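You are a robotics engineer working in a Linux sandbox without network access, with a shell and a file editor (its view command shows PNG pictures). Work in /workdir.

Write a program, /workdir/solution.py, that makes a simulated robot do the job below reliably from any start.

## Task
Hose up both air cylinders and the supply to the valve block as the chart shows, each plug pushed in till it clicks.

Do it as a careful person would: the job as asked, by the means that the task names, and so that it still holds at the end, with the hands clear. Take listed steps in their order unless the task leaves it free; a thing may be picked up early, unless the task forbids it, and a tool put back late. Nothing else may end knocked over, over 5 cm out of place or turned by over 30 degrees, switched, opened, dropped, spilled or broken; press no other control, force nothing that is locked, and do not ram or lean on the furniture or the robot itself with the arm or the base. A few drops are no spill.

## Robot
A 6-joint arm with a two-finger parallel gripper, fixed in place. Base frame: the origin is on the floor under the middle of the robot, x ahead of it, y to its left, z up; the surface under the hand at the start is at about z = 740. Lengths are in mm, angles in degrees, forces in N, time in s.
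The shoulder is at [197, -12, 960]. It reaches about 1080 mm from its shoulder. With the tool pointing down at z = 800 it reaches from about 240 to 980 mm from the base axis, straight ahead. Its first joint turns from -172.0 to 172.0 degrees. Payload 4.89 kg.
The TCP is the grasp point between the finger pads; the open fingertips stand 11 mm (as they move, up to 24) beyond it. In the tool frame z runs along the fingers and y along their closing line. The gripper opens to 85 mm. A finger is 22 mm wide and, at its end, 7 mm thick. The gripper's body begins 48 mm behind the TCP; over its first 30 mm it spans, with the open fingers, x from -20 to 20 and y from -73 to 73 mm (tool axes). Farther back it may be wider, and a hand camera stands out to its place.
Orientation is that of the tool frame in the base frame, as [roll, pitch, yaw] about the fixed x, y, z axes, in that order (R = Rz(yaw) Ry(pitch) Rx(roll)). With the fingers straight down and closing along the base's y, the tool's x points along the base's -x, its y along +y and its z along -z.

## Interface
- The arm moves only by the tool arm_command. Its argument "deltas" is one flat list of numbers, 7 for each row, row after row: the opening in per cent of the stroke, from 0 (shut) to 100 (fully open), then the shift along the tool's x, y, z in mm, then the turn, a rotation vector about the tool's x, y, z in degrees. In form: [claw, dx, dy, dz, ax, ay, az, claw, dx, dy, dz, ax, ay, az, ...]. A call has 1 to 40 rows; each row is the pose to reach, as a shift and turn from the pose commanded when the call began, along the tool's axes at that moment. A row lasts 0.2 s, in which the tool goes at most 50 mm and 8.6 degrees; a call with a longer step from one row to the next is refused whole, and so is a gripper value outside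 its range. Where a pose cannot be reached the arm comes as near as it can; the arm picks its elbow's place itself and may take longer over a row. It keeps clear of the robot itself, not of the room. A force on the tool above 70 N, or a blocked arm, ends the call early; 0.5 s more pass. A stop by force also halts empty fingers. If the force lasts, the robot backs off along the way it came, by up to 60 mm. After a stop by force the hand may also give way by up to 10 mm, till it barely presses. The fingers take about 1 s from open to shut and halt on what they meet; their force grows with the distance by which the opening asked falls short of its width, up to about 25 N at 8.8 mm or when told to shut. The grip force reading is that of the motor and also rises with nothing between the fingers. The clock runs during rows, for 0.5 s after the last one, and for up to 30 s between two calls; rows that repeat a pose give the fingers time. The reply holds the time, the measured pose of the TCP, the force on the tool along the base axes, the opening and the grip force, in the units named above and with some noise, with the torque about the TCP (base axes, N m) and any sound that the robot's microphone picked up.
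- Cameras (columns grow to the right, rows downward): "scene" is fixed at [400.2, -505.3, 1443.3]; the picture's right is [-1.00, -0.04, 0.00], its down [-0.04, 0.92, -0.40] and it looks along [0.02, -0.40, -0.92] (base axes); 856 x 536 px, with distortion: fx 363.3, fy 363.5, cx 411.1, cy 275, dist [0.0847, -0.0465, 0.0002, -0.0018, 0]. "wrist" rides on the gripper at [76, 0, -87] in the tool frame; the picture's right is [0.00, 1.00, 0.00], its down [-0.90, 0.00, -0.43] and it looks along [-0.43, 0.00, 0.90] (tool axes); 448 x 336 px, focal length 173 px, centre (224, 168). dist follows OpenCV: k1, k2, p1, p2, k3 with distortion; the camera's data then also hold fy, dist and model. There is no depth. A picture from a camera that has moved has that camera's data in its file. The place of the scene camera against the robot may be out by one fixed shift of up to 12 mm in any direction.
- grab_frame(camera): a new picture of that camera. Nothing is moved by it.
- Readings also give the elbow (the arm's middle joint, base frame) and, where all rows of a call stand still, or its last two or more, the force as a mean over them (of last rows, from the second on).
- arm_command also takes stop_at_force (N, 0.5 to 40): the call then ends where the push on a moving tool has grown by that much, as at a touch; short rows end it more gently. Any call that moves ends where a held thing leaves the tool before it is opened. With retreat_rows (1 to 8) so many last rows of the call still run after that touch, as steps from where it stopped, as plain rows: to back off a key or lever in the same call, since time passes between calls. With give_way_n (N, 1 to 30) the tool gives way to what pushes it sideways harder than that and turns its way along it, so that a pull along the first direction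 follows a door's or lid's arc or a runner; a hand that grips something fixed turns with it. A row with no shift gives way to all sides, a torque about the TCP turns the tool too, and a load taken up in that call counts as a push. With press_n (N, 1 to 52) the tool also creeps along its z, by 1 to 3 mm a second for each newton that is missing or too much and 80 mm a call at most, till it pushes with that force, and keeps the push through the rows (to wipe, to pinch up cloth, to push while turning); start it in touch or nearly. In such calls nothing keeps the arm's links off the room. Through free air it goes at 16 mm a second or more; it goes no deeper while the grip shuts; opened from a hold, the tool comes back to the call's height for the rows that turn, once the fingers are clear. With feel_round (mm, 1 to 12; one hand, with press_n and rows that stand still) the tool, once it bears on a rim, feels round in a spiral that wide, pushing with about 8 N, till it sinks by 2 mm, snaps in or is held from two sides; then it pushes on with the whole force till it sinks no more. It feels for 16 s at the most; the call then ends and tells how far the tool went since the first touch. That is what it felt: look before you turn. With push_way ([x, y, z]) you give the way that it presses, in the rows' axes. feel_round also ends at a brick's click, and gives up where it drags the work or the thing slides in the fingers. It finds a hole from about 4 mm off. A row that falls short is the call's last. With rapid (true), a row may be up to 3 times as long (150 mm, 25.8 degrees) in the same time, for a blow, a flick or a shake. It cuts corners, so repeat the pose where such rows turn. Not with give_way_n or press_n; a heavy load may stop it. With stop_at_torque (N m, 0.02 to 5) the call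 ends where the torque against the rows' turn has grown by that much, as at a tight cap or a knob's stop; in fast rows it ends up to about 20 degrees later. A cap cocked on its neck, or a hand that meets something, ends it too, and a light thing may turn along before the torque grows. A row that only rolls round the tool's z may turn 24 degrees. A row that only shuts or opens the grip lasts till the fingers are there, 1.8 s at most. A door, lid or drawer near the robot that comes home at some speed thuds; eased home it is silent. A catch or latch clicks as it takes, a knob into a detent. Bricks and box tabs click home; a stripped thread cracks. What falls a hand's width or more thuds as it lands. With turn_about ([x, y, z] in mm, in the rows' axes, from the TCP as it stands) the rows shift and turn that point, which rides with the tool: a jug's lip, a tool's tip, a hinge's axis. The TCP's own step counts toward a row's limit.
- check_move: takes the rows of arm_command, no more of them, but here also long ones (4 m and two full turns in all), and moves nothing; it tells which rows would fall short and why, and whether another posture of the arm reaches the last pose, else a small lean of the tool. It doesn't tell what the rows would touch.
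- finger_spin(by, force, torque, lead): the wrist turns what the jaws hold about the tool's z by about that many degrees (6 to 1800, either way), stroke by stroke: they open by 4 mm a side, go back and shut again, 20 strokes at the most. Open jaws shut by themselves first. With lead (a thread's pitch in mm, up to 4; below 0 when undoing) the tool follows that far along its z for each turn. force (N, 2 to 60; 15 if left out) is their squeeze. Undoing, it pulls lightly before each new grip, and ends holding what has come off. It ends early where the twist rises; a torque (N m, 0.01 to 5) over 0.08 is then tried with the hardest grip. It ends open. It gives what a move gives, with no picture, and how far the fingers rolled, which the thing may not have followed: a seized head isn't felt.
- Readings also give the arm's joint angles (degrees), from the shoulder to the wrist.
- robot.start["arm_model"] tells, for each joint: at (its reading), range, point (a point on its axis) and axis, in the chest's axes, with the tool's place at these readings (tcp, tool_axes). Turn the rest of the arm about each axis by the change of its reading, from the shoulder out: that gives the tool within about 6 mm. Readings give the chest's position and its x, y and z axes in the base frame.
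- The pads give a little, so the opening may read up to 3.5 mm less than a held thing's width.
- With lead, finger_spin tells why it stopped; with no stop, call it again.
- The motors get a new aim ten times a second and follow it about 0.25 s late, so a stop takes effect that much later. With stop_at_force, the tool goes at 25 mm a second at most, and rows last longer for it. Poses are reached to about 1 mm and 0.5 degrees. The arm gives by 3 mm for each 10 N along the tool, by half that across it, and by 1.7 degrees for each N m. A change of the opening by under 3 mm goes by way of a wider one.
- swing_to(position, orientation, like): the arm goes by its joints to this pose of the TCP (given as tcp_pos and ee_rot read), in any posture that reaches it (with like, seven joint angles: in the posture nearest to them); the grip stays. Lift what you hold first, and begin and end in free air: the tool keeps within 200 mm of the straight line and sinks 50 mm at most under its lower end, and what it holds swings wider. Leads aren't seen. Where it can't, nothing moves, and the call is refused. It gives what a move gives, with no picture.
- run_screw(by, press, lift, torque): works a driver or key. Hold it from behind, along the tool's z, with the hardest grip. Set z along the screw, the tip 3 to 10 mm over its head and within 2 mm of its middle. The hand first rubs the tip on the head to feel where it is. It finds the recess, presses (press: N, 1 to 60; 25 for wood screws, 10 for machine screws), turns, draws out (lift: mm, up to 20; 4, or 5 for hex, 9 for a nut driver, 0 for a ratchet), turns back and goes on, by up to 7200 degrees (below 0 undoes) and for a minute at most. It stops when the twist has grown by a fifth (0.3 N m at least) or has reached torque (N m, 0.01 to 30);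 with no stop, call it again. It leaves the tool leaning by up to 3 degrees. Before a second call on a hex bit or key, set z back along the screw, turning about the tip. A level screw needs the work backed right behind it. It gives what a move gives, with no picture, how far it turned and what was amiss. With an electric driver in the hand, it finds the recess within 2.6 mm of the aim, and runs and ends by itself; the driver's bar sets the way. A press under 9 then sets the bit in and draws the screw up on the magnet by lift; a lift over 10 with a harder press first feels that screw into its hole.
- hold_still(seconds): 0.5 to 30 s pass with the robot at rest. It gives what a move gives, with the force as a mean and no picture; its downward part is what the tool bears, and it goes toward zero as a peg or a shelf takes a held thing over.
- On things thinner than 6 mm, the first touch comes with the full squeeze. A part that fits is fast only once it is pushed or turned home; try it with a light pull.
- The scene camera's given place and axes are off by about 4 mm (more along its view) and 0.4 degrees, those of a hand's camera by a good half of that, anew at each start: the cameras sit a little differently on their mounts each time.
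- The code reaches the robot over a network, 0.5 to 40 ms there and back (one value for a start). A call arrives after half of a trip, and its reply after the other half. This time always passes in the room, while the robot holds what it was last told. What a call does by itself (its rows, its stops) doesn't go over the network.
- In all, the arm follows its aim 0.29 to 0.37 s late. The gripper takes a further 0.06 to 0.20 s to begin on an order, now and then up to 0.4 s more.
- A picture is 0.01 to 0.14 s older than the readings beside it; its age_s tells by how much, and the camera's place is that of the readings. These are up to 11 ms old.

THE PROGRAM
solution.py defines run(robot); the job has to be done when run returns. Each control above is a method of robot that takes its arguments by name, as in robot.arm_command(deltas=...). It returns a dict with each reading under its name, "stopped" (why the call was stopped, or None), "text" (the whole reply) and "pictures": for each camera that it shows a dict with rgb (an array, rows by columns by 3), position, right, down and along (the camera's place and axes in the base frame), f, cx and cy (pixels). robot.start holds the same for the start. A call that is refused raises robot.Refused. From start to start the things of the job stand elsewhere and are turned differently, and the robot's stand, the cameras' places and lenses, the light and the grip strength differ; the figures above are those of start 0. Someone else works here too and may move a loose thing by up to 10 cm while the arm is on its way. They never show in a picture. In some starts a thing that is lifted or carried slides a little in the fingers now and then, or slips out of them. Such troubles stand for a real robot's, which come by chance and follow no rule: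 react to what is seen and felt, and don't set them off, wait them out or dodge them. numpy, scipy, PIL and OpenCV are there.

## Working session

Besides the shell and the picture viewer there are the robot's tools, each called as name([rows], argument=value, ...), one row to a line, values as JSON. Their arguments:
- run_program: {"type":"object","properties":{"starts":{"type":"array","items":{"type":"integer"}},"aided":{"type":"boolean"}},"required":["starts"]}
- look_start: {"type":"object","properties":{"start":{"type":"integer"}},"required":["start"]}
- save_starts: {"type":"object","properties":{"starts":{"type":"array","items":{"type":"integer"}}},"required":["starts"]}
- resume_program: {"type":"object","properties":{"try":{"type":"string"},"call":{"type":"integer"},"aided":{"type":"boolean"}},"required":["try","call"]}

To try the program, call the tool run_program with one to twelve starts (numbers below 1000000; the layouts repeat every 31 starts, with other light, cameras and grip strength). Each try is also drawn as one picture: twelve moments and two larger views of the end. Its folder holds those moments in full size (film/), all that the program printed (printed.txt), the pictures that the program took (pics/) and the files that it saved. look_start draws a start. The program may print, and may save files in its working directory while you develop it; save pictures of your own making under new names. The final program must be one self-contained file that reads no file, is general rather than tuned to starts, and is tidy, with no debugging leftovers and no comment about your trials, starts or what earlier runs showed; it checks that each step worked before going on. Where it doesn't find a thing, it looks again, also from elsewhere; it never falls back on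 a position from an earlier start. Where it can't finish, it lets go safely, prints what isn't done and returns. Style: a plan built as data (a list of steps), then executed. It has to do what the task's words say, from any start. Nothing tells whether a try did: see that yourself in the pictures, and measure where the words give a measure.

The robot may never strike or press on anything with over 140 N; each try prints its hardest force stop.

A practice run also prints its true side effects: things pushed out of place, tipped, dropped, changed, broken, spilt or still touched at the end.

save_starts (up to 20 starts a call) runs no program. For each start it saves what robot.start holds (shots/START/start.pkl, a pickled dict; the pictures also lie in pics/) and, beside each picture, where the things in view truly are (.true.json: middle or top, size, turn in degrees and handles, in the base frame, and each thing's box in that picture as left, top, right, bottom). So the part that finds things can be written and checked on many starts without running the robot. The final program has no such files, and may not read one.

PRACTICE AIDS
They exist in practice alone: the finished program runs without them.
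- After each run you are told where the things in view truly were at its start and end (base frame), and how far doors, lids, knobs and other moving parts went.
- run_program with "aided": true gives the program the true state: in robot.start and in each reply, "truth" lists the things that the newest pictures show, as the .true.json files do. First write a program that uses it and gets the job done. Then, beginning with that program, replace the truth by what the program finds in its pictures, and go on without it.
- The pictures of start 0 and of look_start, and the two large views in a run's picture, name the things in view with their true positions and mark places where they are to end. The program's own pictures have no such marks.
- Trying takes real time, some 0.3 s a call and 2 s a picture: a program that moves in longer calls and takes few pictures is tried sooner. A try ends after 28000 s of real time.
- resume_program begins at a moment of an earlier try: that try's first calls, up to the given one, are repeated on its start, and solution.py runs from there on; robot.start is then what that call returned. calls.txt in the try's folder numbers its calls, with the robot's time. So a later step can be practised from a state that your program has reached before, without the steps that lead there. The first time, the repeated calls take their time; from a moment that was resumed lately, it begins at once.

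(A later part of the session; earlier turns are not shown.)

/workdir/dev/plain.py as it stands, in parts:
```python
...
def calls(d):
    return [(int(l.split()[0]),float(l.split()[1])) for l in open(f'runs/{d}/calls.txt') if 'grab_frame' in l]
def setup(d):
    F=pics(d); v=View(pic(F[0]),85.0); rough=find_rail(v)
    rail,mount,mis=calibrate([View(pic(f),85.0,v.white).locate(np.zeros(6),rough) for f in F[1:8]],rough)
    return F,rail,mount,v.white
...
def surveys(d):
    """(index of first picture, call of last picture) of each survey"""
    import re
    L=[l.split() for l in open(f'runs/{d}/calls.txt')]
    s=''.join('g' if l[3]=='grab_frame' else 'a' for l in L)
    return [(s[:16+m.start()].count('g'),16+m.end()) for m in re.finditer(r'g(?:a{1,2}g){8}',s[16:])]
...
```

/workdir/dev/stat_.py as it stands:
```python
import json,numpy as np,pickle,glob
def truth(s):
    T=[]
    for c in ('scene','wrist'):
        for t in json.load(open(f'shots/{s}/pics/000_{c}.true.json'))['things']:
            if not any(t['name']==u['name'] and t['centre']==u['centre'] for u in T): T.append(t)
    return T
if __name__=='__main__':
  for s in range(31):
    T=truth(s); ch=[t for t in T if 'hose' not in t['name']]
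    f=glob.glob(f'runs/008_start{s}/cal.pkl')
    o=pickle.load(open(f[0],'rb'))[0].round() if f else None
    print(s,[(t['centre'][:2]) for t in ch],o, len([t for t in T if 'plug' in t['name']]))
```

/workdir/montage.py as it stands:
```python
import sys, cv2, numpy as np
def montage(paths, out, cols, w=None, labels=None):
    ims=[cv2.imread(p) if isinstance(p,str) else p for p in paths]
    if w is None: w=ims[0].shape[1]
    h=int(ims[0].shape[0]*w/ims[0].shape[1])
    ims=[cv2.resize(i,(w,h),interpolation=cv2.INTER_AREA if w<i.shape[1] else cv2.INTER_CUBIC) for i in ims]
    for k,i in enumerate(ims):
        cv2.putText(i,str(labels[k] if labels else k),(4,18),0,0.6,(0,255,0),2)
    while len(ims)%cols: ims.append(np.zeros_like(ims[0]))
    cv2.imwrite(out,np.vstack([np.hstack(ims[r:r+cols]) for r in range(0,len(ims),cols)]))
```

```bash
cd /workdir && cat src/f_plan.py src/c_hoses.py
```

```text
# ------------------------------------------------------------------ what to do next

@dataclass
class Scene:
    """What a look over the table showed. `fitted` holds each link's plugs that stand in its ports, and
    `unlatched` those of them that stand proud or aren't known to have latched. `margins` tells for each
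    colour how sure it is which plugs belong together."""
    hoses: list = field(default_factory=list)
    plugs: list = field(default_factory=list)
    fitted: dict = field(default_factory=dict)
    unlatched: list = field(default_factory=list)
    margins: dict = field(default_factory=dict)

    @classmethod
    def seen_in(cls, views, latched):
        scene, evidence = cls(), Evidence(views)
        for link in CHART:
            scene.fitted[link] = list(filter(None, (plug_in_port(views, link.colour, port) for port in link.ports)))
            scene.plugs += scene.fitted[link]
        scene.unlatched = [plug for plug in scene.plugs if plug.is_proud or plug.port not in latched]
        for colour in COLOURS:
            fitted = [ends for link, ends in scene.fitted.items() if link.colour == colour]
            hoses, plugs, scene.margins[colour] = find_hoses(evidence, colour, fitted)
            scene.hoses += [hose if hose.ends[1] else hose.with_guessed_end() for hose in hoses if hose]
            scene.plugs += plugs
        return scene

    def seated_ends(self, link):
        return sum(plug not in self.unlatched for plug in self.fitted[link])

    def is_done(self, link):
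        return self.seated_ends(link) == 2

    @property
    def bows(self):
        return [hose for hose in self.hoses if all(end.port for end in hose.ends)]

    def apart_from(self, hose):
        return balls([other.path for other in self.hoses if other is not hose],
                     [plug for plug in self.plugs if plug not in hose.ends])

    def around(self, hose, plug, way_back=0.0):
        """Everything but a plug and the stretch of its hose that lies this far behind it."""
        path = hose.path_from(plug)
        path = path[np.abs(PLUG_HALF + Hose.STEP * np.arange(len(path)) - way_back) > 45]
        return np.concatenate([self.apart_from(hose), balls([path], [hose.other(plug)])])

    def inside_bows(self, points):
        """How deep each point lies inside the bows of the finished hoses, seen from above; below 0 outside."""
        outlines = [np.float32(np.r_[bow.path[:1] * (1, -1, 1), bow.path, bow.path[-1:] * (1, -1, 1)][:, :2])
                    for bow in self.bows]
        return np.array([max((cv2.pointPolygonTest(outline, (float(x), float(y)), True) for outline in outlines),
                             default=-FAR) for x, y, _ in points])

    def is_threaded(self, hose, plug):
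        """Whether the plug lies inside a bow that its hose passes under, so that lifting it would hook the bow."""
        for bow in self.bows:
            if Scene([bow]).inside_bows(plug.point([SLEEVE_GRIP]))[0] > 0:
                gaps, nearest = cKDTree(bow.path[:, :2]).query(hose.path[:, :2])
                if (bow.path[nearest, 2] > hose.path[:, 2] - 3)[gaps < 5].any():
                    return True
        return False

    def spot_costs(self, arm, hose, middles, yaws):
        """How ill each of these places would suit for taking up a plug of this hose."""
        others = np.concatenate([self.apart_from(hose)[:, :2], [[FAR, FAR]]])
        body = middles[:, None] + bearing(yaws)[:, None] * np.array([-15.0, 5, 25])[:, None]
        room = cKDTree(others).query(body[..., :2])[0].min(1)
        return (3 * np.maximum(0, 36 - room) + 5 * np.maximum(0, self.inside_bows(middles) + 30)
                + 4 * np.maximum(0, np.abs(middles[:, 1] - 170) - 85)
                + 3 * np.maximum(0, np.abs(middles[:, 0] - 30) - 440) + 1.5 * arm.overreach(middles)
                + 3 * np.maximum(0, np.abs(wrap(yaws - 90)) - 120))


@dataclass
class Lay:
    """How a hanging hose is laid down before its first plug goes to `port`: straight along the rail
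    and `lane` in front of it, with its tail toward the link's other port."""
    link: Link
    port: str
    lane: float

    @property
    def side(self):
        return np.sign((PORTS[self.link.other(self.port)] - PORTS[self.port]) @ ALONG)

    @property
    def length(self):
        return HOSE_LENGTH[self.link.colour]

    @property
    def hanging_height(self):
        return self.length + 95

    @property
    def tails(self):
        """Where the free plug may come to lie once the first is in. A short hose springs outward."""
        outermost = max(self.lane + 15, 215 if self.length < 300 else 0)
        return self.spot(self.length - 60, PLUG_RADIUS) + np.outer(np.arange(10, outermost - self.lane + 5, 10), OUT)

    def spot(self, way, height):
        return np.array([PORTS[self.port] @ ALONG + self.side * way, self.lane, height])

    def poses(self, pitch):
        """From hanging over the tail's place, down along an arc that keeps the hose stretched."""
        top, across, down = self.length - 95, self.length - 45, self.length + 10 - LOW_HEIGHT
        arc = [self.spot(top - across * sine, LOW_HEIGHT + down * cosine)
               for cosine, sine, _ in bearing(np.arange(0, 91, 15))]
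        return [Pose(place, 90 - 90 * self.side, pitch) for place in [self.spot(top, self.hanging_height), *arc]]

    def cost(self, arm, scene, hose):
        hanging = self.poses(0.0)[0]
        last_stretch = [self.spot(self.length - way, 0.0) for way in range(60, 170, 10)]
        return (scene.spot_costs(arm, hose, self.tails, np.full(len(self.tails), 90 + 90 * self.side)).max()
                + 2 * np.linalg.norm(arm.within_reach(hanging).place - hanging.place)
                + 4 * (scene.inside_bows(last_stretch) > -10).sum() + 0.25 * abs(self.lane - 145))


@dataclass
class Pick:
    """A plug and the port it is meant for. `grip` is None if it lies awkwardly; only a first end has a `lay`."""
    hose: Hose
    plug: Plug
    port: str
    grip: Grip
    lay: Lay = None


def failures_at(point, failed):
    return sum(np.linalg.norm((point - place)[:2]) < 25 for place in failed)


def usable_grip(arm, scene, hose, plug, port):
    return None if scene.is_threaded(hose, plug) else grip_for_port(arm, plug, port, scene.around(hose, plug))


def next_link(arm, scene, colour):
    """A half-fitted link, else the one whose tail can't well be laid outward and needs the room in the middle."""
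    def urgency(link):
        return len(scene.fitted[link]), arm.overreach(Lay(link, link.ports[0], 145).tails[0])

    return max((link for link in CHART if link.colour == colour and not scene.is_done(link)), key=urgency, default=None)


def pick_first_end(arm, scene, link, failed):
    """The best plug to begin a link with, minding that the link's bow will cover what lies in front of its ports."""
    low, high = sorted(PORTS[port] @ ALONG for port in link.ports)
    options, later = [], {}
    for hose in scene.hoses:
        if hose.ends[0].colour != link.colour or hose.ends[0].port:
            continue
        for port in link.ports:
            lays = [Lay(link, port, lane) for lane in range(110, 231, 10)]
            lay_cost, lay = min(((lay.cost(arm, scene, hose), lay) for lay in lays), key=lambda pair: pair[0])
            for plug in hose.ends:
                grip = usable_grip(arm, scene, hose, plug, port)
                cost = (2 * grip.cost if grip else 700 - 200 * plug.score) + 150 * failures_at(plug.middle, failed)
                covered = low - 40 < plug.middle[0] < high + 40 and plug.middle[1] < 0.35 * lay.length + 80
                later[hose] = min(later.get(hose, FAR), 500 if covered else cost)
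                options.append((cost + lay_cost + 15 * (abs(wrap(plug.yaw - 90 + 90 * lay.side)) > 90),
                                Pick(hose, plug, port, grip, lay)))
    return min(options, key=lambda option: option[0] - 0.8 * later[option[1].hose], default=(0, None))[1]


def pick_second_end(arm, scene, link, failed):
    """The free plug of a half-fitted link. If it isn't surely the right one, it gets no grip."""
    anchor, = scene.fitted[link]
    hose = next(hose for hose in scene.hoses if hose.ends[0] is anchor)
    plug, port = hose.ends[1], link.other(anchor.port)
    sure = plug.score and scene.margins[link.colour] > 3
    if not sure and not failed:
        return None
    return Pick(hose, plug, port, usable_grip(arm, scene, hose, plug, port) if sure else None)


def resting_curves(anchor, other_port):
    """The curves in which a hose stays lying when it leaves a port toward the other's side, each up to
    the middle of its free plug. Tighter ones would spring open."""
    way = np.arange(0, HOSE_LENGTH[anchor.colour] + PLUG_HALF + 1, Hose.STEP)
    side = np.sign((PORTS[other_port] - anchor.middle) @ ALONG)
    start = anchor.point(PLUG_HALF) * (1, 1, 0) + PLUG_RADIUS * UP
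    curves = []
    for radius, bend in itertools.product((130, 150, 170, 190, 215), (50, 60, 70, 80, 90, 100, 110)):
        steps = Hose.STEP * bearing(90 - side * np.minimum(np.degrees(way / radius), bend))
        curves.append(start + np.cumsum(steps, 0) - steps)
    return np.array([curve for curve in curves if curve[:, 1].max() < TABLE_EDGE - 25])


@dataclass
class Shift:
    """Pinch something of this width at `point` and take it to `goal`, higher by `lift` so that a drooping plug
    clears its neighbours. From there the hand may go on through the poses of `run` with the hose sliding
    between its fingers, and pinch it anew for the last one."""
    grip: Grip
    width: float
    point: np.ndarray
    lift: float
    goal: Pose
    run: list


def free_moves(arm, scene, pick, point, yaw, on_plug):
    """Where a point of a loose hose might be dragged, as (cost, place, turn, run)."""
    hose, plug = pick.hose, pick.plug
    ways, lengths, turns = (v.ravel() for v in np.meshgrid(
        np.arange(0, 360, 20.0), (35, 60, 90, 130, 180), (0, -20, 20, -45, 45)))
    shifts = bearing(ways) * lengths[:, None]
    near_ends, far_ends = (point + shifts + np.hypot(*offset[:2]) * bearing(heading(offset) + turns)
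                           for offset in (plug.middle - point, hose.other(plug).middle - point))
    costs = (scene.spot_costs(arm, hose, near_ends, plug.yaw + turns) + 0.15 * lengths + 0.3 * np.abs(turns)
             + (0.0 if on_plug else 0.6) * np.maximum(0, -shifts @ bearing(yaw))
             + 2 * np.maximum(0, far_ends[:, 1] - (TABLE_EDGE - 45)))
    return [(cost, point + shift, by, []) for cost, shift, by in zip(costs, shifts, turns)]


def tethered_moves(arm, scene, pick, way_back, yaw):
    """The same for a half-fitted hose. If it hangs over the table's edge, a drag alone won't bring its
    end up, so the fingers run on along the curve, turned halfway to the line in which the hose is drawn."""
    hose, moves = pick.hose, []
    others = cKDTree(np.concatenate([scene.apart_from(hose)[:, :2], [[FAR, FAR]]]))
    for curve in resting_curves(hose.ends[0], pick.port):
        at = max(2, len(curve) - 1 - int(way_back / Hose.STEP))
        backs = unit(curve[:-2] - curve[2:])[at - 2:]
        stops = [(place, back + unit(curve[6] - place)) for place, back in zip(curve[at:], backs)][:-6:4]
        reeled = hose.overhangs and len(stops) > 1
        stops = stops + [(curve[-12], backs[-1])] if reeled else [(curve[at], backs[0])]
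        first, *run = ((place, wrap(heading(back) - yaw)) for place, back in stops)
        end, back = (curve[-1], backs[-1]) if reeled else (curve[at] - way_back * backs[0], backs[0])
        room = min((others.query(place[:2])[0] for place, _ in run), default=FAR)
        cost = scene.spot_costs(arm, hose, end[None], np.array([heading(back)]))[0] + 6 * max(0, 28 - room)
        moves.append((cost, *first, run))
    return moves


def plan_shift(arm, scene, pick, failed):
    """How to get an awkward plug into the open, by itself or by its hose; or None."""
    hose, plug = pick.hose, pick.plug
    line = np.concatenate([plug.point([0.0, 5, 10, 15, 20]), hose.path_from(plug)])
    threaded = scene.is_threaded(hose, plug)
    best_cost, best = FAR, None
    for index in (2, *range(8, len(line) - 14, 3)):
        way_back, on_plug = index * Hose.STEP, index == 2
        if best_cost < 0.4 * way_back:
            break
        point = plug.point(SLEEVE_GRIP) if on_plug else line[index]
        if (on_plug and not plug.score or line[index - 2:index + 12, 1].max() > TABLE_EDGE - 10 and not on_plug
                or threaded and scene.inside_bows([point])[0] > -10):
            continue
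        yaw = heading(line[index + 2] - line[index - 2])
        radius, rolls = (PLUG_RADIUS, (0, -10, 10, -15, 15, -20, 20)) if on_plug else (HOSE_RADIUS, (0, -5, 5, -10, 10))
        grips = grips_at(arm, point, (tool_yaw(yaw), tool_yaw(yaw + 180)), radius, scene.around(hose, plug, way_back),
                         (0, 10, -10, 20, -20, 28), rolls)
        if not grips:
            continue
        pose = grips[0].pose
        moves = (tethered_moves(arm, scene, pick, way_back, yaw) if hose.ends[0].port
                 else free_moves(arm, scene, pick, point, yaw, on_plug))
        for cost, place, by, run in sorted(moves, key=lambda move: move[0])[:120]:
            cost += (grips[0].cost + 0.4 * way_back + 60 * failures_at(point, failed) + 50 * failures_at(place, failed)
                     + (0 if run else 4 * max(0, 30 - np.linalg.norm((place - point)[:2]))))
            goal = Pose(np.r_[(place + pose.place - point)[:2], min(pose.place[2], 34.0)], *(pose.angles + (by, 0, 0)))
            poses = [Pose(np.r_[spot[:2], FINGERTIP + 1.7], pose.yaw + angle)
                     for spot, angle in [(place, by), *run]] if run else [goal]
            if (cost < best_cost and all(map(arm.reaches, poses))
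                    and room_for_hand(poses[0], RUNNING_GAP, RAIL_SKIN) > 5 and scene.inside_bows([place])[0] < -15):
                slack = min(way_back, HOSE_LENGTH[plug.colour] - way_back - 40)
                lift = 0.0 if on_plug or threaded or run else 0.5 * np.clip(slack, 0, 150)
                best_cost, best = cost, Shift(grips[0], 2 * radius, point, lift, poses[0], poses[1:])
    return best


# ------------------------------------------------------------------ plugs and hoses

class Evidence:
    """What several views agree on: for each colour, how surely each cell of space holds it."""
    LOW, HIGH, CELL = np.array([-560.0, -130.0, 3.5]), np.array([620.0, 360.0, 100.0]), np.array([2.0, 2.0, 4.0])

    def __init__(self, views):
        self.views = views
        x, y, z = (np.arange(*span, dtype=np.float32) for span in zip(self.LOW, self.HIGH, self.CELL))
        shape = (len(z), len(x), len(y), len(COLOURS))
        total, weight = np.zeros(shape, np.float32), np.zeros(shape, np.float32)
        for view in views:
            trust = np.dstack([view.trust[colour] for colour in COLOURS])
            belief = trust * np.log(np.dstack([view.tint[colour] for colour in COLOURS]) + 0.2)
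            dx, dy, dz = (np.float32(span - at) for span, at in zip((x[:, None], y, z), view.place))
            lens = np.array([[view.focal, 0, view.centre[0]], [0, view.focal, view.centre[1]], [0, 0, 1]]) @ view.axes.T
            flat = [np.float32(row[0] * dx + row[1] * dy) for row in lens]
            for k, drop in enumerate(dz):
                depth = np.maximum(flat[2] + np.float32(lens[2, 2] * drop), 1)
                column, row = ((flat[i] + np.float32(lens[i, 2] * drop)) / depth for i in (0, 1))
                distance = np.sqrt(dx ** 2 + dy ** 2 + drop ** 2)
                open_view = distance < cv2.remap(view.rail_depth, column, row, cv2.INTER_NEAREST)
                share = (open_view * np.minimum(300 / distance, 1.2) ** 3)[..., None]
                total[k] += share * cv2.remap(belief, column, row, cv2.INTER_LINEAR)
                weight[k] += share * cv2.remap(trust, column, row, cv2.INTER_LINEAR)
        doubt = 0.1
        sure = np.exp((total + doubt * np.log(0.6)) / (weight + doubt)) - 0.2
        self.sure = {colour: sure[..., i].transpose(1, 2, 0) for i, colour in enumerate(COLOURS)}

    def at(self, colour, points):
        cells = (np.asarray(points) - self.LOW) / self.CELL
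        cells[..., 2] = np.maximum(cells[..., 2], 0)
        return ndimage.map_coordinates(self.sure[colour], np.moveaxis(cells, -1, 0), order=1)

    def sleeves(self, colour):
        """Rough poses of what looks like a plug's sleeve: a thick piece with a blunt end and a hose behind."""
        sure = self.sure[colour]
        thick = ndimage.uniform_filter(sure[:, :, 1:7], (6, 6, 1))
        tops = np.argwhere((thick == ndimage.maximum_filter(thick, (3, 3, 1))) & (thick > 0.6))
        if not len(tops):
            return []
        places = self.LOW + (tops + (-0.5, -0.5, 1)) * self.CELL
        yaws, rises, slides = (v.ravel() for v in np.meshgrid(
            np.arange(0, 360, 10.0), (-20, 0, 20, 40), (-6, -3, 0, 3, 6)))
        back, side = bearing(yaws, rises), bearing(yaws + 90)

        def mean(spots):
            along, across = np.array(spots, float).T[:, :, None, None]
            offsets = (along + slides[:, None]) * back + across * side
            return self.at(colour, places[:, None, None] + offsets).mean(1)

        flanks = [mean([(along, 5 * sign) for along in (-7, -2, 3, 7)]) for sign in (-1, 1)]
        ahead = mean([(-14, -3), (-14, 3), (-15, 0), (-20, 0)])
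        behind = mean([(12, 0), (18, 0), (24, 0)])
        neck = np.minimum(*[mean([(22, 7 * sign), (0, 12 * sign)]) for sign in (-1, 1)])
        scores = np.minimum(*flanks) * (1 - ahead) * behind * (1 - neck) - 0.002 * np.abs(rises) - 0.004 * places[:, 2:]
        found = []
        for i in np.argsort(-scores.max(1)):
            k = scores[i].argmax()
            plug = Plug(colour, places[i] + (slides[k] - 8) * back[k], yaws[k], rises[k], scores[i, k])
            if plug.score > 0.12 and not any(plug.is_like(other, 14.0) for other in found):
                found.append(plug)
        return found[:8]


@dataclass(eq=False)
class Plug:
    """`yaw` and `rise` give the way from the tip back to the hose."""
    colour: str
    middle: np.ndarray
    yaw: float
    rise: float = 0.0
    score: float = 1.0
    port: str = None

    SLEEVE = ((-1.0, PLUG_RADIUS), (18.0, PLUG_RADIUS), (26.0, 4.2))      # (way back, radius)
    NUT = ((-9.0, 8.0), (-1.0, 8.0))

    @classmethod
    def seated(cls, colour, port):
        return cls(colour, PORTS[port] + SEATED * OUT, 90.0, port=port)

    @property
    def back(self):
        return bearing(self.yaw, self.rise)

    @property
    def is_proud(self):
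        """Whether a plug in a port stands out further than the latch allows."""
        return self.middle @ OUT > SEATED + 1.3

    def point(self, way_back):
        return self.middle + np.multiply.outer(way_back, self.back)

    def is_like(self, other, within):
        return np.linalg.norm(self.point(8) - other.point(8)) < within and self.back @ other.back > 0.5

    def outline(self, view, part):
        circle = bearing(self.yaw + 90, np.arange(0, 360, 30)) @ turn(bearing(self.yaw + 90), -self.rise).T
        rings = [self.point(way) + radius * circle for way, radius in part]
        return cv2.convexHull(np.float32(view.project(np.concatenate(rings))))[:, 0].astype(float)

    def outside(self, view, part, pixels):
        """How many pixels each of these lies outside the picture of a part; below 0 inside."""
        corners = self.outline(view, part)
        normals = unit(np.roll(corners, -1, 0) - corners) @ [[0, -1], [1, 0]]
        return (pixels @ normals.T - (corners * normals).sum(1)).max(1)


def fit_plug(plug, views):
    """Fit a plug's pose to the outline of its sleeve in several views. The score tells the match."""
    def posed(state):
        return Plug(plug.colour, state[:3], state[3], state[4])

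    def patch(view, guess):
        scale = view.focal / np.linalg.norm(guess.middle - view.place)
        corners = guess.outline(view, Plug.SLEEVE + Plug.NUT)
        low, high = np.int32(corners.min(0) - 4 * scale), np.int32(corners.max(0) + 4 * scale + 2)
        pixels = np.mgrid[low[0]:high[0], low[1]:high[1]].reshape(2, -1).T.astype(float)
        near = guess.outside(view, ((-8.0, PLUG_RADIUS), (20.0, PLUG_RADIUS)), pixels) < 3 * scale
        near &= guess.outside(view, ((27.0, 6.0), (40.0, 8.0)), pixels) > 0
        in_open = sample(view.rail_depth, pixels) > view.focal / scale - 12
        trust = sample(view.trust[plug.colour], pixels) * near * in_open
        return view, pixels[trust > 0.3], trust[trust > 0.3], sample(view.tint[plug.colour], pixels[trust > 0.3])

    def cover(guess, view, part, pixels, swell):
        return 0.5 - 0.5 * np.tanh((guess.outside(view, part, pixels) - swell) / 1.1)

    def misfits(state):
        guess, parts = posed(state), []
        for view, pixels, trust, tint in patches:
            model = cover(guess, view, Plug.SLEEVE, pixels, state[5])
            if (view.place - guess.point(-1.0)) @ guess.back < 0:
                model *= 1 - cover(guess, view, Plug.NUT, pixels, -state[5])
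            parts.append(trust * (state[6] * model - tint))
        return np.concatenate(parts + [[0.2 * (state[2] - PLUG_RADIUS), 0.03 * state[4], state[5]]])

    state = np.r_[plug.middle, plug.yaw, plug.rise, 0.0, 1.0]
    views = sorted((view for view in views if view.sees(plug.point(8.0))),
                   key=lambda view: np.linalg.norm(view.place - plug.middle))[:5]
    for _ in range(2):
        patches = [found for found in (patch(view, posed(state)) for view in views) if len(found[1]) > 20]
        if len(patches) < 2:
            return Plug(plug.colour, plug.middle, plug.yaw, plug.rise, 0.0)
        fit = least_squares(lambda step: misfits(state + step), np.zeros(7), x_scale=(1, 1, 1, 3, 3, 0.3, 0.1),
                            loss="soft_l1", f_scale=0.25, max_nfev=10, ftol=1e-3,
                            jac=lambda step: slopes(misfits, state + step, (0.1, 0.1, 0.1, 0.3, 0.3, 0.05, 0.02)))
        state = state + fit.x
    fitted = posed(state)
    seen = np.concatenate([trust * (tint - tint.mean()) for _, _, trust, tint in patches])
    fitted.score = float(1 - (fit.fun[:-3] ** 2).sum() / (seen @ seen + 1e-6))
    return fitted


def sleeve_edge(view, plug):
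    """How far behind its supposed place a plug lies, by the front edge of its sleeve, and how clear that edge is."""
    ways = np.arange(-18, 30, 0.25)
    side = unit(np.cross(view.place - plug.middle, plug.back))
    crest = plug.point(ways) + (PLUG_RADIUS - 0.2) * np.cross(plug.back, side)
    tint = np.mean([sample(view.tint[plug.colour], view.project(crest + way * side)) for way in (-2, 0, 2)], 0)
    total = np.r_[0, np.cumsum(tint)]
    at = np.arange(16, len(ways) - 56)
    clarity = (total[at + 16] - 2 * total[at] + total[at - 16]) / 16 * (total[at + 56] - total[at]) / 56
    return ways[at[clarity.argmax()]] - Plug.SLEEVE[0][0], clarity.max()


def plug_in_port(views, colour, port):
    """The plug of this colour that stands in a port, as far out as it is seen to be; or None."""
    plug = Plug.seated(colour, port)
    views = sorted((view for view in views if view.sees(plug.middle)),
                   key=lambda view: np.linalg.norm(view.place - plug.middle))
    pixels = [view.project(plug.point([12.0, 16, 20, 24])) for view in views]
    trust = np.array([sample(view.trust[colour], at) for view, at in zip(views, pixels)])
    tint = np.array([sample(view.tint[colour], at) for view, at in zip(views, pixels)])
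    edges = [sleeve_edge(view, plug) for view in views[:4]]
    shifts = [shift for shift, clarity in edges if clarity > 0.3 and shift > -5]
    if len(shifts) < 2 or (trust * tint).sum() < 0.6 * trust.sum():
        return None
    plug.middle = plug.point(np.median(shifts))
    return plug


def slopes(function, state, steps):
    here = function(state)
    return np.column_stack([(function(state + shift) - here) / shift.sum() for shift in np.diag(steps)])


@dataclass(eq=False)
class Hose:
    """`path` leads from the first plug to the second, which is None if it wasn't seen."""
    ends: tuple
    path: np.ndarray
    cost: float

    STEP = 5.0

    def path_from(self, plug):
        return self.path if plug is self.ends[0] else self.path[::-1]

    def other(self, plug):
        return self.ends[plug is self.ends[0]]

    @property
    def overhangs(self):
        return self.path[-1] @ UP < 0

    def with_guessed_end(self):
        """This hose with a second plug where its path ends. From the table's edge on, it is taken to hang down."""
        path = self.path.copy()
        for edge in np.flatnonzero(path[:, 1] > TABLE_EDGE - 5)[:1]:
            path[edge:] = path[edge] * (1, 1, 0) - np.outer(self.STEP * np.arange(1, len(path) - edge + 1), UP)
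        back = unit(path[-2] - path[-1])
        guess = Plug(self.ends[0].colour, path[-1] - PLUG_HALF * back, heading(back), score=0.0)
        return Hose((self.ends[0], guess), path, self.cost)


def trace(evidence, start, goals):
    """Follow a hose from a plug for its known length, keeping every likely way open.
    Returns the best way to each of the goals that it can reach, and the best way with no goal."""
    length = HOSE_LENGTH[start.colour]
    bends = np.array(list(itertools.product((0, -4, 4, -10, 10, -22, 22), (0, -9, 9))), float)
    places, angles, costs = start.point([PLUG_HALF]), np.array([[start.yaw, start.rise]]), np.zeros(1)
    history, hoses = [(places, None)], {}

    def note(goal, index, cost):
        if goal not in hoses or cost < hoses[goal].cost:
            path = []
            for points, parents in history[::-1]:
                path.append(points[index])
                index = None if parents is None else parents[index]
            hoses[goal] = Hose((start, goal), np.array(path[::-1]), cost)

    for gone in np.arange(1, (length + 25) / Hose.STEP) * Hose.STEP:
        parents = np.repeat(np.arange(len(places)), len(bends))
        bend = np.tile(bends, (len(places), 1))
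        angles = angles[parents] + bend
        places = places[parents] + Hose.STEP * bearing(*angles.T)
        grounded = places[:, 2] < HOSE_RADIUS
        places[grounded, 2], angles[grounded, 1] = HOSE_RADIUS, 0.0
        costs = (costs[parents] + np.maximum(0.85 - evidence.at(start.colour, places), 0)
                 + 0.0006 * (bend ** 2).sum(1) + 0.001 * places[:, 2])
        order = np.argsort(costs)
        order = order[costs[order] < costs.min() + 8]
        cells = np.floor(np.c_[places[order] / (3, 3, 6), angles[order] / (12, 20)]) @ 200.0 ** np.arange(5)
        keep = order[np.sort(np.unique(cells, return_index=True)[1])][:500]
        places, angles, costs = places[keep], angles[keep], costs[keep]
        history.append((places, parents[keep]))
        if gone == length:
            note(None, 0, costs[0] + 12.0)
        for goal in goals if gone > length - 30 else ():
            gaps = np.linalg.norm(places - goal.point(PLUG_HALF), axis=1)
            totals = (costs + (gaps / 5) ** 2 + 4 * (1 + bearing(*angles.T) @ goal.back)
                      + ((gone - length) / 8) ** 2)
            note(goal, totals.argmin(), totals.min())
    return list(hoses.values())


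def find_hoses(evidence, colour, seated):
    """The likeliest layout of all hoses of a colour, given the plugs already seated for each of them.
    Also returns the free plugs, and by how much the next best pairing of the plugs is worse."""
    plugs = []
    for plug in sorted((fit_plug(rough, evidence.views) for rough in evidence.sleeves(colour)), key=lambda p: -p.score):
        taken = plugs + [end for ends in seated for end in ends]
        if plug.score > 0.45 and not any(plug.is_like(other, 14.0) for other in taken):
            plugs.append(plug)
    loose = [hose for plug in plugs for hose in trace(evidence, plug, [p for p in plugs if p is not plug])] \
        if not all(seated) else []
    choices = []
    for ends in seated:
        if len(ends) == 2:
            choices.append(trace(evidence, ends[0], ends[1:]))
        else:
            choices.append(trace(evidence, ends[0], plugs) if ends else loose + [None])

    layouts = []
    for layout in itertools.product(*choices):
        hoses = [hose for hose in layout if hose]
        ends = [end for hose in hoses for end in hose.ends if end]
        if len(set(ends)) == len(ends):
            shared = sum((cKDTree(a.path).query(b.path)[0] < 3.5).sum() for a, b in itertools.combinations(hoses, 2))
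            cost = (sum(hose.cost for hose in hoses) + 60.0 * layout.count(None) + 0.4 * shared
                    + sum(10 * (1 - end.score) for end in ends))
            layouts.append((cost, {frozenset(hose.ends) for hose in hoses}, layout))
    layouts.sort(key=lambda layout: layout[0])
    cost, pairs, layout = layouts[0]
    margin = next((other[0] - cost for other in layouts if other[1] != pairs), FAR)
    return layout, plugs, margin
```

```bash
cd /workdir && cat dev/probe2.py dev/cases_data.py dev/cases.py | head -150; cat dev/plain.py; cat src/b_rail.py; ls runs 2>/dev/null | tail -20; ls | tail -60
```

```text
np.set_printoptions(precision=1, suppress=True, linewidth=200)
def case(robot):
    o,y,m,w,port,colour=CASES[min(CASES,key=lambda t:abs(t-robot.start['clock']))]
    job=Job(robot); job.arm.frame,job.mount,job.white=Frame(np.array(o),y),np.array(m),np.array(w,np.float32); job.arm.claw=0.0
    pitch=job.arm.pose.pitch
    job.hold=Hold(colour,np.array([-12.0,0,17.2]),pitch); return job,port
def true_hold(job,n=6):
    arm=job.arm; R=[]
    for k in range(n):
        if k: arm.nudge(np.array([0,1.37,1.29])*(1 if k<=n//2 else -1.3),rest=2)
        T=job.robot.grab_frame(camera='wrist')['truth']; T=T if isinstance(T,list) else T['things']
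        t=min((t for t in T if 'plug' in t['name']),key=lambda t:np.linalg.norm(arm.frame.local(t['centre'])-arm.pose.place))
        R.append(np.r_[arm.pose.local(arm.frame.local(t['centre'])),t['tilt'],t['foot_top_z'][1]-t['foot_top_z'][0]])
    return np.mean(R,0),t
def run(robot):
    job,port=case(robot); print(port,job.arm.pose,'gap',job.arm.gap)
    job.check_hold(); print('believed',job.hold.middle,job.hold.pitch); print('true',*true_hold(job))

CASES={533.2: ([499.8992960017129, -527.3447992776261, 739.6500429378375], 0.004641064131109011, [1.0280121827226005, -1.4496782471002876, -0.5588766324393942, 0.18239404632777592, -0.04815819736479016, -0.013253320409200197], [153.0, 142.0, 127.0], 'cylinder B2', 'yellow'), 746.3: ([599.3512133275578, -527.3144080119081, 739.9241402999783], 0.007871767702676495, [-0.3578055055003343, -0.1094547209111006, 1.5037101418440963, 0.06218316374098749, -0.14677892931703665, -0.06318235616783674], [160.0, 145.0, 125.0], 'valve B2', 'yellow'), 959.0: ([549.9452743900288, -527.5781706001984, 740.0329032650666], 0.0019450831177196314, [-0.010777245247866375, 0.7245363507993151, -1.7900874265856548, 0.005539215294562946, -0.050038733386293305, -0.09362948118973445], [176.0, 162.0, 148.0], 'supply P', 'red'), 432.2: ([449.2896465286957, -576.5937828695393, 739.9572166975591], -0.015697969996466908, [0.3749793151561026, 1.3438621811512153, -2.90401260115404, -0.0038469664660400553, 0.19777880628902203, -0.19394360237029232], [141.0, 126.0, 110.0], 'valve A1', 'blue'), 534.0: ([399.30951794735495, -626.3464517876741, 740.3439549308376], -0.04264392385700569, [1.0431006357564256, -0.015140014487706742, 1.9451236629119735, 0.052373822923476386, -0.2931766098075359, -0.2186808891606279], [179.0, 173.0, 159.0], 'valve B2', 'yellow')}
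from plain import *
T={}
for d in ('033_start242','024_start201','028_start240','028_start219','033_start230'):
    F,rail,mount,white=setup(d); S=surveys(d); C=calls(d)
    for (i,c),(j,_) in zip(S,S[1:]):
        if j-i-9>=11:
            k=i+12; v=vw(F[k],rail,mount,white,15); port=min(PORTS,key=lambda p:abs(PORTS[p][0]-v.place[0]))
            colour=[l.colour for l in CHART if port in l.ports][0]
            T[C[k][1]]=(rail.origin.tolist(),float(rail.yaw),mount.tolist(),np.asarray(white).tolist(),port,colour)
            print(d,'in-hand call',C[k],'survey ends',c,port,v.place,v.axes[:,2]*100)
open('dev/cases_data.py','w').write('\nCASES=%r\n'%T)
"""Rebuild views of a plain run from its pics/ folder."""
from load import *
import os
def pics(d):
    return [f[:-4] for f in sorted(glob.glob(f'runs/{d}/pics/*_wrist.png'),key=lambda f:int(os.path.basename(f).split('_')[0]))][1:]
def pic(f):
    p=json.load(open(f+'.json')); p['rgb']=cv2.imread(f+'.png')[...,::-1]; return p
def calls(d):
    return [(int(l.split()[0]),float(l.split()[1])) for l in open(f'runs/{d}/calls.txt') if 'grab_frame' in l]
def setup(d):
    F=pics(d); v=View(pic(F[0]),85.0); rough=find_rail(v)
    rail,mount,mis=calibrate([View(pic(f),85.0,v.white).locate(np.zeros(6),rough) for f in F[1:8]],rough)
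    return F,rail,mount,v.white
def vw(f,rail,mount,white,gap=85.0):
    p=pic(f); v=View(p,gap,white).locate(mount,rail); v.raw=p['rgb']; return v
def surveys(d):
    """(index of first picture, call of last picture) of each survey"""
    import re
    L=[l.split() for l in open(f'runs/{d}/calls.txt')]
    s=''.join('g' if l[3]=='grab_frame' else 'a' for l in L)
    return [(s[:16+m.start()].count('g'),16+m.end()) for m in re.finditer(r'g(?:a{1,2}g){8}',s[16:])]
def scene_of(F,i,rail,mount,white,k):
    job=Job(FakeRobot(k)); job.arm.frame,job.mount,job.white=rail,mount,white
    job.scene=Scene.seen_in([vw(f,rail,mount,white).witness() for f in F[i:i+9]],set(PORTS))
    return job
def sk(sc,k=0.6):
    return sketch(dict(hoses=[(h.ends[0].colour,h.path) for h in sc.hoses],plugs=[(p.colour,p.middle,p.yaw,p.rise,p.score) for p in sc.plugs]),k)


# ------------------------------------------------------------------ the rail

def rail_score(view, origins, yaw):
    """How well brass nuts, and blue paint between the middle ones, fit a rail at each origin."""
    axes = turn(UP, yaw)
    nuts = np.array(list(PORTS.values())) - 2 * OUT
    paint = np.array([[x, -7.0, PORT_HEIGHT - z] for x in (-85, -51, -17, 17, 51, 85) for z in (0, 25)])
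    beyond = np.array([[x, -7.0, PORT_HEIGHT] for x in (-108, 108, -125, 125)])

    def mean(image, local):
        return sample(image * view.clear, view.project(origins[:, None] + local @ axes.T)).mean(1)

    blue = view.tint["blue"]
    return mean(view.brass, nuts) + mean(blue, paint) - mean(blue, nuts[3:8]) - mean(blue, beyond)


def find_rail(view):
    """The rail's rough frame from one picture taken from its front, or None."""
    cell = 5.0
    span = np.arange(-600, 600, cell)
    table = np.stack(np.broadcast_arrays(view.place[0] + span[:, None], view.place[1] + span, TABLE_Z), -1)
    blue = sample(view.tint["blue"] * view.clear, view.project(table + PORT_HEIGHT * UP))
    patch = ndimage.gaussian_filter(blue, 25 / cell) - ndimage.gaussian_filter(blue, 90 / cell)
    tops = np.argwhere((patch == ndimage.maximum_filter(patch, 21)) & (patch > 0.15))
    best_score, best = 1.3, None
    for top in sorted(map(tuple, tops), key=lambda at: -patch[at])[:4]:
        rail, score = Frame(table[top], heading(view.axes[:, 0])), 0.0
        for reach, step, swing in ((80, 4.0, 30), (6, 1.0, 3)):
            span = np.arange(-reach, reach + step / 2, step)
            origins = rail.origin + np.array([[a, b, 0] for a in span for b in span])
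            for yaw in rail.yaw + np.linspace(-swing, swing, 25):
                scores = rail_score(view, origins, yaw)
                if scores.max() > score:
                    rail, score = Frame(origins[scores.argmax()], yaw), scores.max()
        if score > best_score:
            best_score, best = score, rail
    return best


def peak(response):
    """Row and column of an array's inner maximum, to a fraction of a cell; None at the border."""
    i, j = np.unravel_index(response.argmax(), response.shape)
    if min(i, j) == 0 or i == len(response) - 1 or j == response.shape[1] - 1:
        return None
    lines = (response[i - 1:i + 2, j], response[i, j - 1:j + 2])
    return np.array([i, j]) + [(a - c) / (2 * (a - 2 * b + c) - 1e-12) for a, b, c in lines]


def find_bore(view, port, reach):
    """Pixel of a port's dark bore, sought within `reach` of where it should be; or None."""
    sight = view.place - port
    if np.linalg.norm(sight) > 260 or unit(sight) @ OUT < 0.5:
        return None
    cell, rim = 0.4, 19
    span = np.arange(-rim - int(reach / cell), rim + int(reach / cell) + 1) * cell
    face = sample(view.bright, view.project(port + span[:, None] * ALONG + span[:, None, None] * UP))
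    radius = np.hypot(*np.mgrid[-rim:rim + 1, -rim:rim + 1]) * cell
    disc = np.clip((BORE_RADIUS - radius) / cell + 0.5, 0, 1)
    ring = np.clip((rim * cell - radius) / cell, 0, 1) - disc
    inside, around = (cv2.matchTemplate(face, np.float32(k / k.sum()), cv2.TM_CCORR) for k in (disc, ring))
    contrast = (around - inside) / (around + inside + 0.05)
    at = peak(cv2.GaussianBlur(contrast, (0, 0), 1.0))
    if at is None or contrast.max() < 0.08:
        return None
    up, along = (at + rim) * cell + span[0]
    bore = port + along * ALONG + up * UP
    nut = bore + 7.5 * bearing(0.0, np.arange(0, 360, 30))
    if np.percentile(sample(view.brass, view.project(nut)), 10) < 0.3 or not view.sees(nut).all():
        return None
    return view.project(bore)


def calibrate(views, rail):
    """Fit the rail's frame and the camera's mount to the bores seen in several views.
    Returns the frame, the mount and the misfit of each bore in pixels."""
    state = np.r_[np.zeros(6), rail.origin, rail.yaw]
    spread = np.r_[[2.0] * 3, [0.3] * 3]

    def misfits(state, bores):
        for view in views:
            view.locate(state[:6], Frame(state[6:9], state[9]))
        return np.array([view.project(port) - pixel for view, port, pixel in bores]).reshape(-1, 2)

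    bores = []
    for reach in (11.0, 4.0, 2.0):
        misfits(state, [])
        bores = [(view, port, find_bore(view, port, reach)) for view in views for port in PORTS.values()]
        bores = [bore for bore in bores if bore[2] is not None]
        if len(bores) < 6:
            break
        state = least_squares(lambda s: np.r_[misfits(s, bores).ravel(), 0.1 * s[:6] / spread],
                              state, loss="soft_l1", f_scale=0.25).x
    return Frame(state[6:9], state[9]), state[:6], np.linalg.norm(misfits(state, bores), axis=1)
030_start217
031_start217
032_start217
033_start230
033_start231
033_start233
033_start234
033_start235
033_start236
033_start237
033_start238
033_start239
033_start241
033_start242
033_start248
034_start242
035_start219
036_start230
037_start201
038_start240
build.py
dev
lib.py
montage.py
pics
runs
shots
show.py
solution.py
solution_024.py
solution_028.py
solution_033.py
src
src_012
src_020
src_023
src_024
src_028
src_033
src_old
start0
v
```

```bash
cd /workdir && export PYTHONPATH=$PYTHONPATH:/workdir/dev:/workdir && cat dev/load.py | head -60; cat > dev/inh.py <<'E'
from plain import *
import sys
tiles=[]
for d in ('033_start242','024_start201','028_start240','028_start219','033_start230'):
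    F,rail,mount,white=setup(d); S=surveys(d); C=calls(d)
    good=None
    for (i,c),(j,_) in zip(S,S[1:]):
        if j-i-9==4 and good is None: good=i+12
        if j-i-9>=11: bad=i+12
    row=[]
    for k in (good,bad,bad+1,bad+4):
        im=cv2.imread(F[k]+'.png')[130:270,174:274]
        im=cv2.resize(im,None,fx=3,fy=3,interpolation=cv2.INTER_CUBIC)
        cv2.putText(im,f'{d[9:]} {C[k][0]}',(2,14),0,0.5,(0,0,0),1); row.append(im)
    tiles.append(np.hstack(row))
cv2.imwrite('v/a.png',np.vstack(tiles[:3])); cv2.imwrite('v/b.png',np.vstack(tiles[3:]))
E
python3 dev/inh.py
```

```text
import sys,pickle,glob,json,time; sys.path.insert(0,'.'); sys.path.insert(0,'dev')
from lib import *
from montage import montage
from stat_ import truth
np.set_printoptions(precision=1, suppress=True, linewidth=170)
def load(d,names):
    o,yaw,m,white=pickle.load(open(d+'/cal.pkl','rb')); V=[]
    if o[2]>770: o=o-[0,0,47]
    rail=Frame(o,yaw)
    for n in names:
        r=pickle.load(open(f'{d}/{n}.pkl','rb')); v=View(r['pictures']['wrist'],r['reading']['finger_gap'],white).locate(m,rail).witness(); v.raw=r['pictures']['wrist']['rgb']; v.reading=r['reading']; V.append(v)
    return rail,V
def big(v,k=3): return cv2.resize(np.ascontiguousarray(v.raw[...,::-1]),None,fx=k,fy=k,interpolation=cv2.INTER_CUBIC)
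def line(im,v,pts,col,k=3,w=1):
    p=(v.project(pts)+0.5)*k-0.5
    cv2.polylines(im,[np.int32(np.clip(p,-1e4,1e4)*16)],False,col,w,cv2.LINE_AA,4)
def box(im,v,lo,hi,col=(0,255,0),k=3):
    C=np.array(list(itertools.product(*zip(lo,hi))))
    for i in range(8):
        for j in range(i):
            if (C[i]!=C[j]).sum()==1: line(im,v,C[[i,j]],col,k)
BGR={'red':(60,60,255),'yellow':(0,230,255),'blue':(255,130,40)}
def top(E,lo=0,hi=3):
    im=sum(np.clip(E.sure[c][:,:,lo:hi].max(2),0,1)[...,None]*np.array(BGR[c]) for c in COLOURS)
    return np.ascontiguousarray(np.uint8(np.clip(im,0,255)).transpose(1,0,2))
SURVEY=['a0']+['v%d'%i for i in range(7)]
def px(p): return (np.asarray(p)[...,:2]-Evidence.LOW[:2])/2
def draw(E,layouts,k=2):
    im=cv2.resize(top(E,0,3)//2,None,fx=k,fy=k,interpolation=cv2.INTER_LINEAR)
    for c,(lay,plugs,m) in layouts.items():
        for i,h in enumerate(lay):
            if h: cv2.polylines(im,[np.int32((px(h.path)+.25)*k*16)],False,BGR[c] if i==0 else (255,255,255),1,cv2.LINE_AA,4)
        for p in plugs:
            cv2.arrowedLine(im,tuple(np.int32(px(p.point(25.))*k).tolist()),tuple(np.int32(px(p.point(-25.))*k).tolist()),(0,255,0),1,cv2.LINE_AA,0,0.2)
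    return im
def view(d,n):
    r=pickle.load(open(f'{d}/w{n:03d}.pkl','rb')); p=r['picture']; p['rgb']=cv2.imdecode(p['rgb'],1)
    v=View(p,r['gap'],r['white']).locate(r['mount'],Frame(*r['frame'])); v.raw=p['rgb']; v.meta=r
    return v
def sketch(S,k=0.6):
    im=np.full((int(440*k),int(1000*k),3),70,np.uint8)
    f=lambda p:np.int32((np.asarray(p)[...,:2]+(480,110))*k*16)
    for lo,hi in FIXTURES: cv2.rectangle(im,tuple(f(lo).tolist()),tuple(f(hi).tolist()),(140,140,140),1,8,4)
    segs=[(a[2],c,a,b) for c,P in S['hoses'] for a,b in zip(P,P[1:])]
    for z,c,a,b in sorted(segs,key=lambda s:s[0]):
        cv2.line(im,tuple(f(a).tolist()),tuple(f(b).tolist()),BGR[c],2 if z<14 else 4,cv2.LINE_AA,4)
    for c,m,y,r,s in S['plugs']:
        cv2.line(im,tuple(f(m).tolist()),tuple(f(m+22*bearing(y)).tolist()),BGR[c],int(13*k),cv2.LINE_AA,4)
        cv2.line(im,tuple(f(m-3*bearing(y)).tolist()),tuple(f(m-25*bearing(y)).tolist()),(255,255,255),int(7*k),cv2.LINE_AA,4)
    return im
class FakeRobot:
    def __init__(s,k=0): s.start=pickle.load(open(f'shots/{k}/start.pkl','rb'))
def replay(d,n):
    S=pickle.load(open(f'{d}/s{n:03d}.pkl','rb')); V=[view(d,k) for k in range(S['pics'][0],S['pics'][1]+1)]
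    job=Job(FakeRobot()); job.arm.frame=Frame(*V[0].meta['frame']); job.mount=V[0].meta['mount']; job.white=V[0].meta['white']
    job.scene=Scene.seen_in([v.witness() for v in V],set(PORTS))
    return job,job.scene,V
def fmt(x):
    if isinstance(x,Pose): return 'Pose%s%s'%(x.place,x.angles)
    if isinstance(x,Plug): return 'Plug(%s %s y%.0f r%.1f s%.2f)'%(x.colour,x.middle,x.yaw,x.rise,x.score)
```

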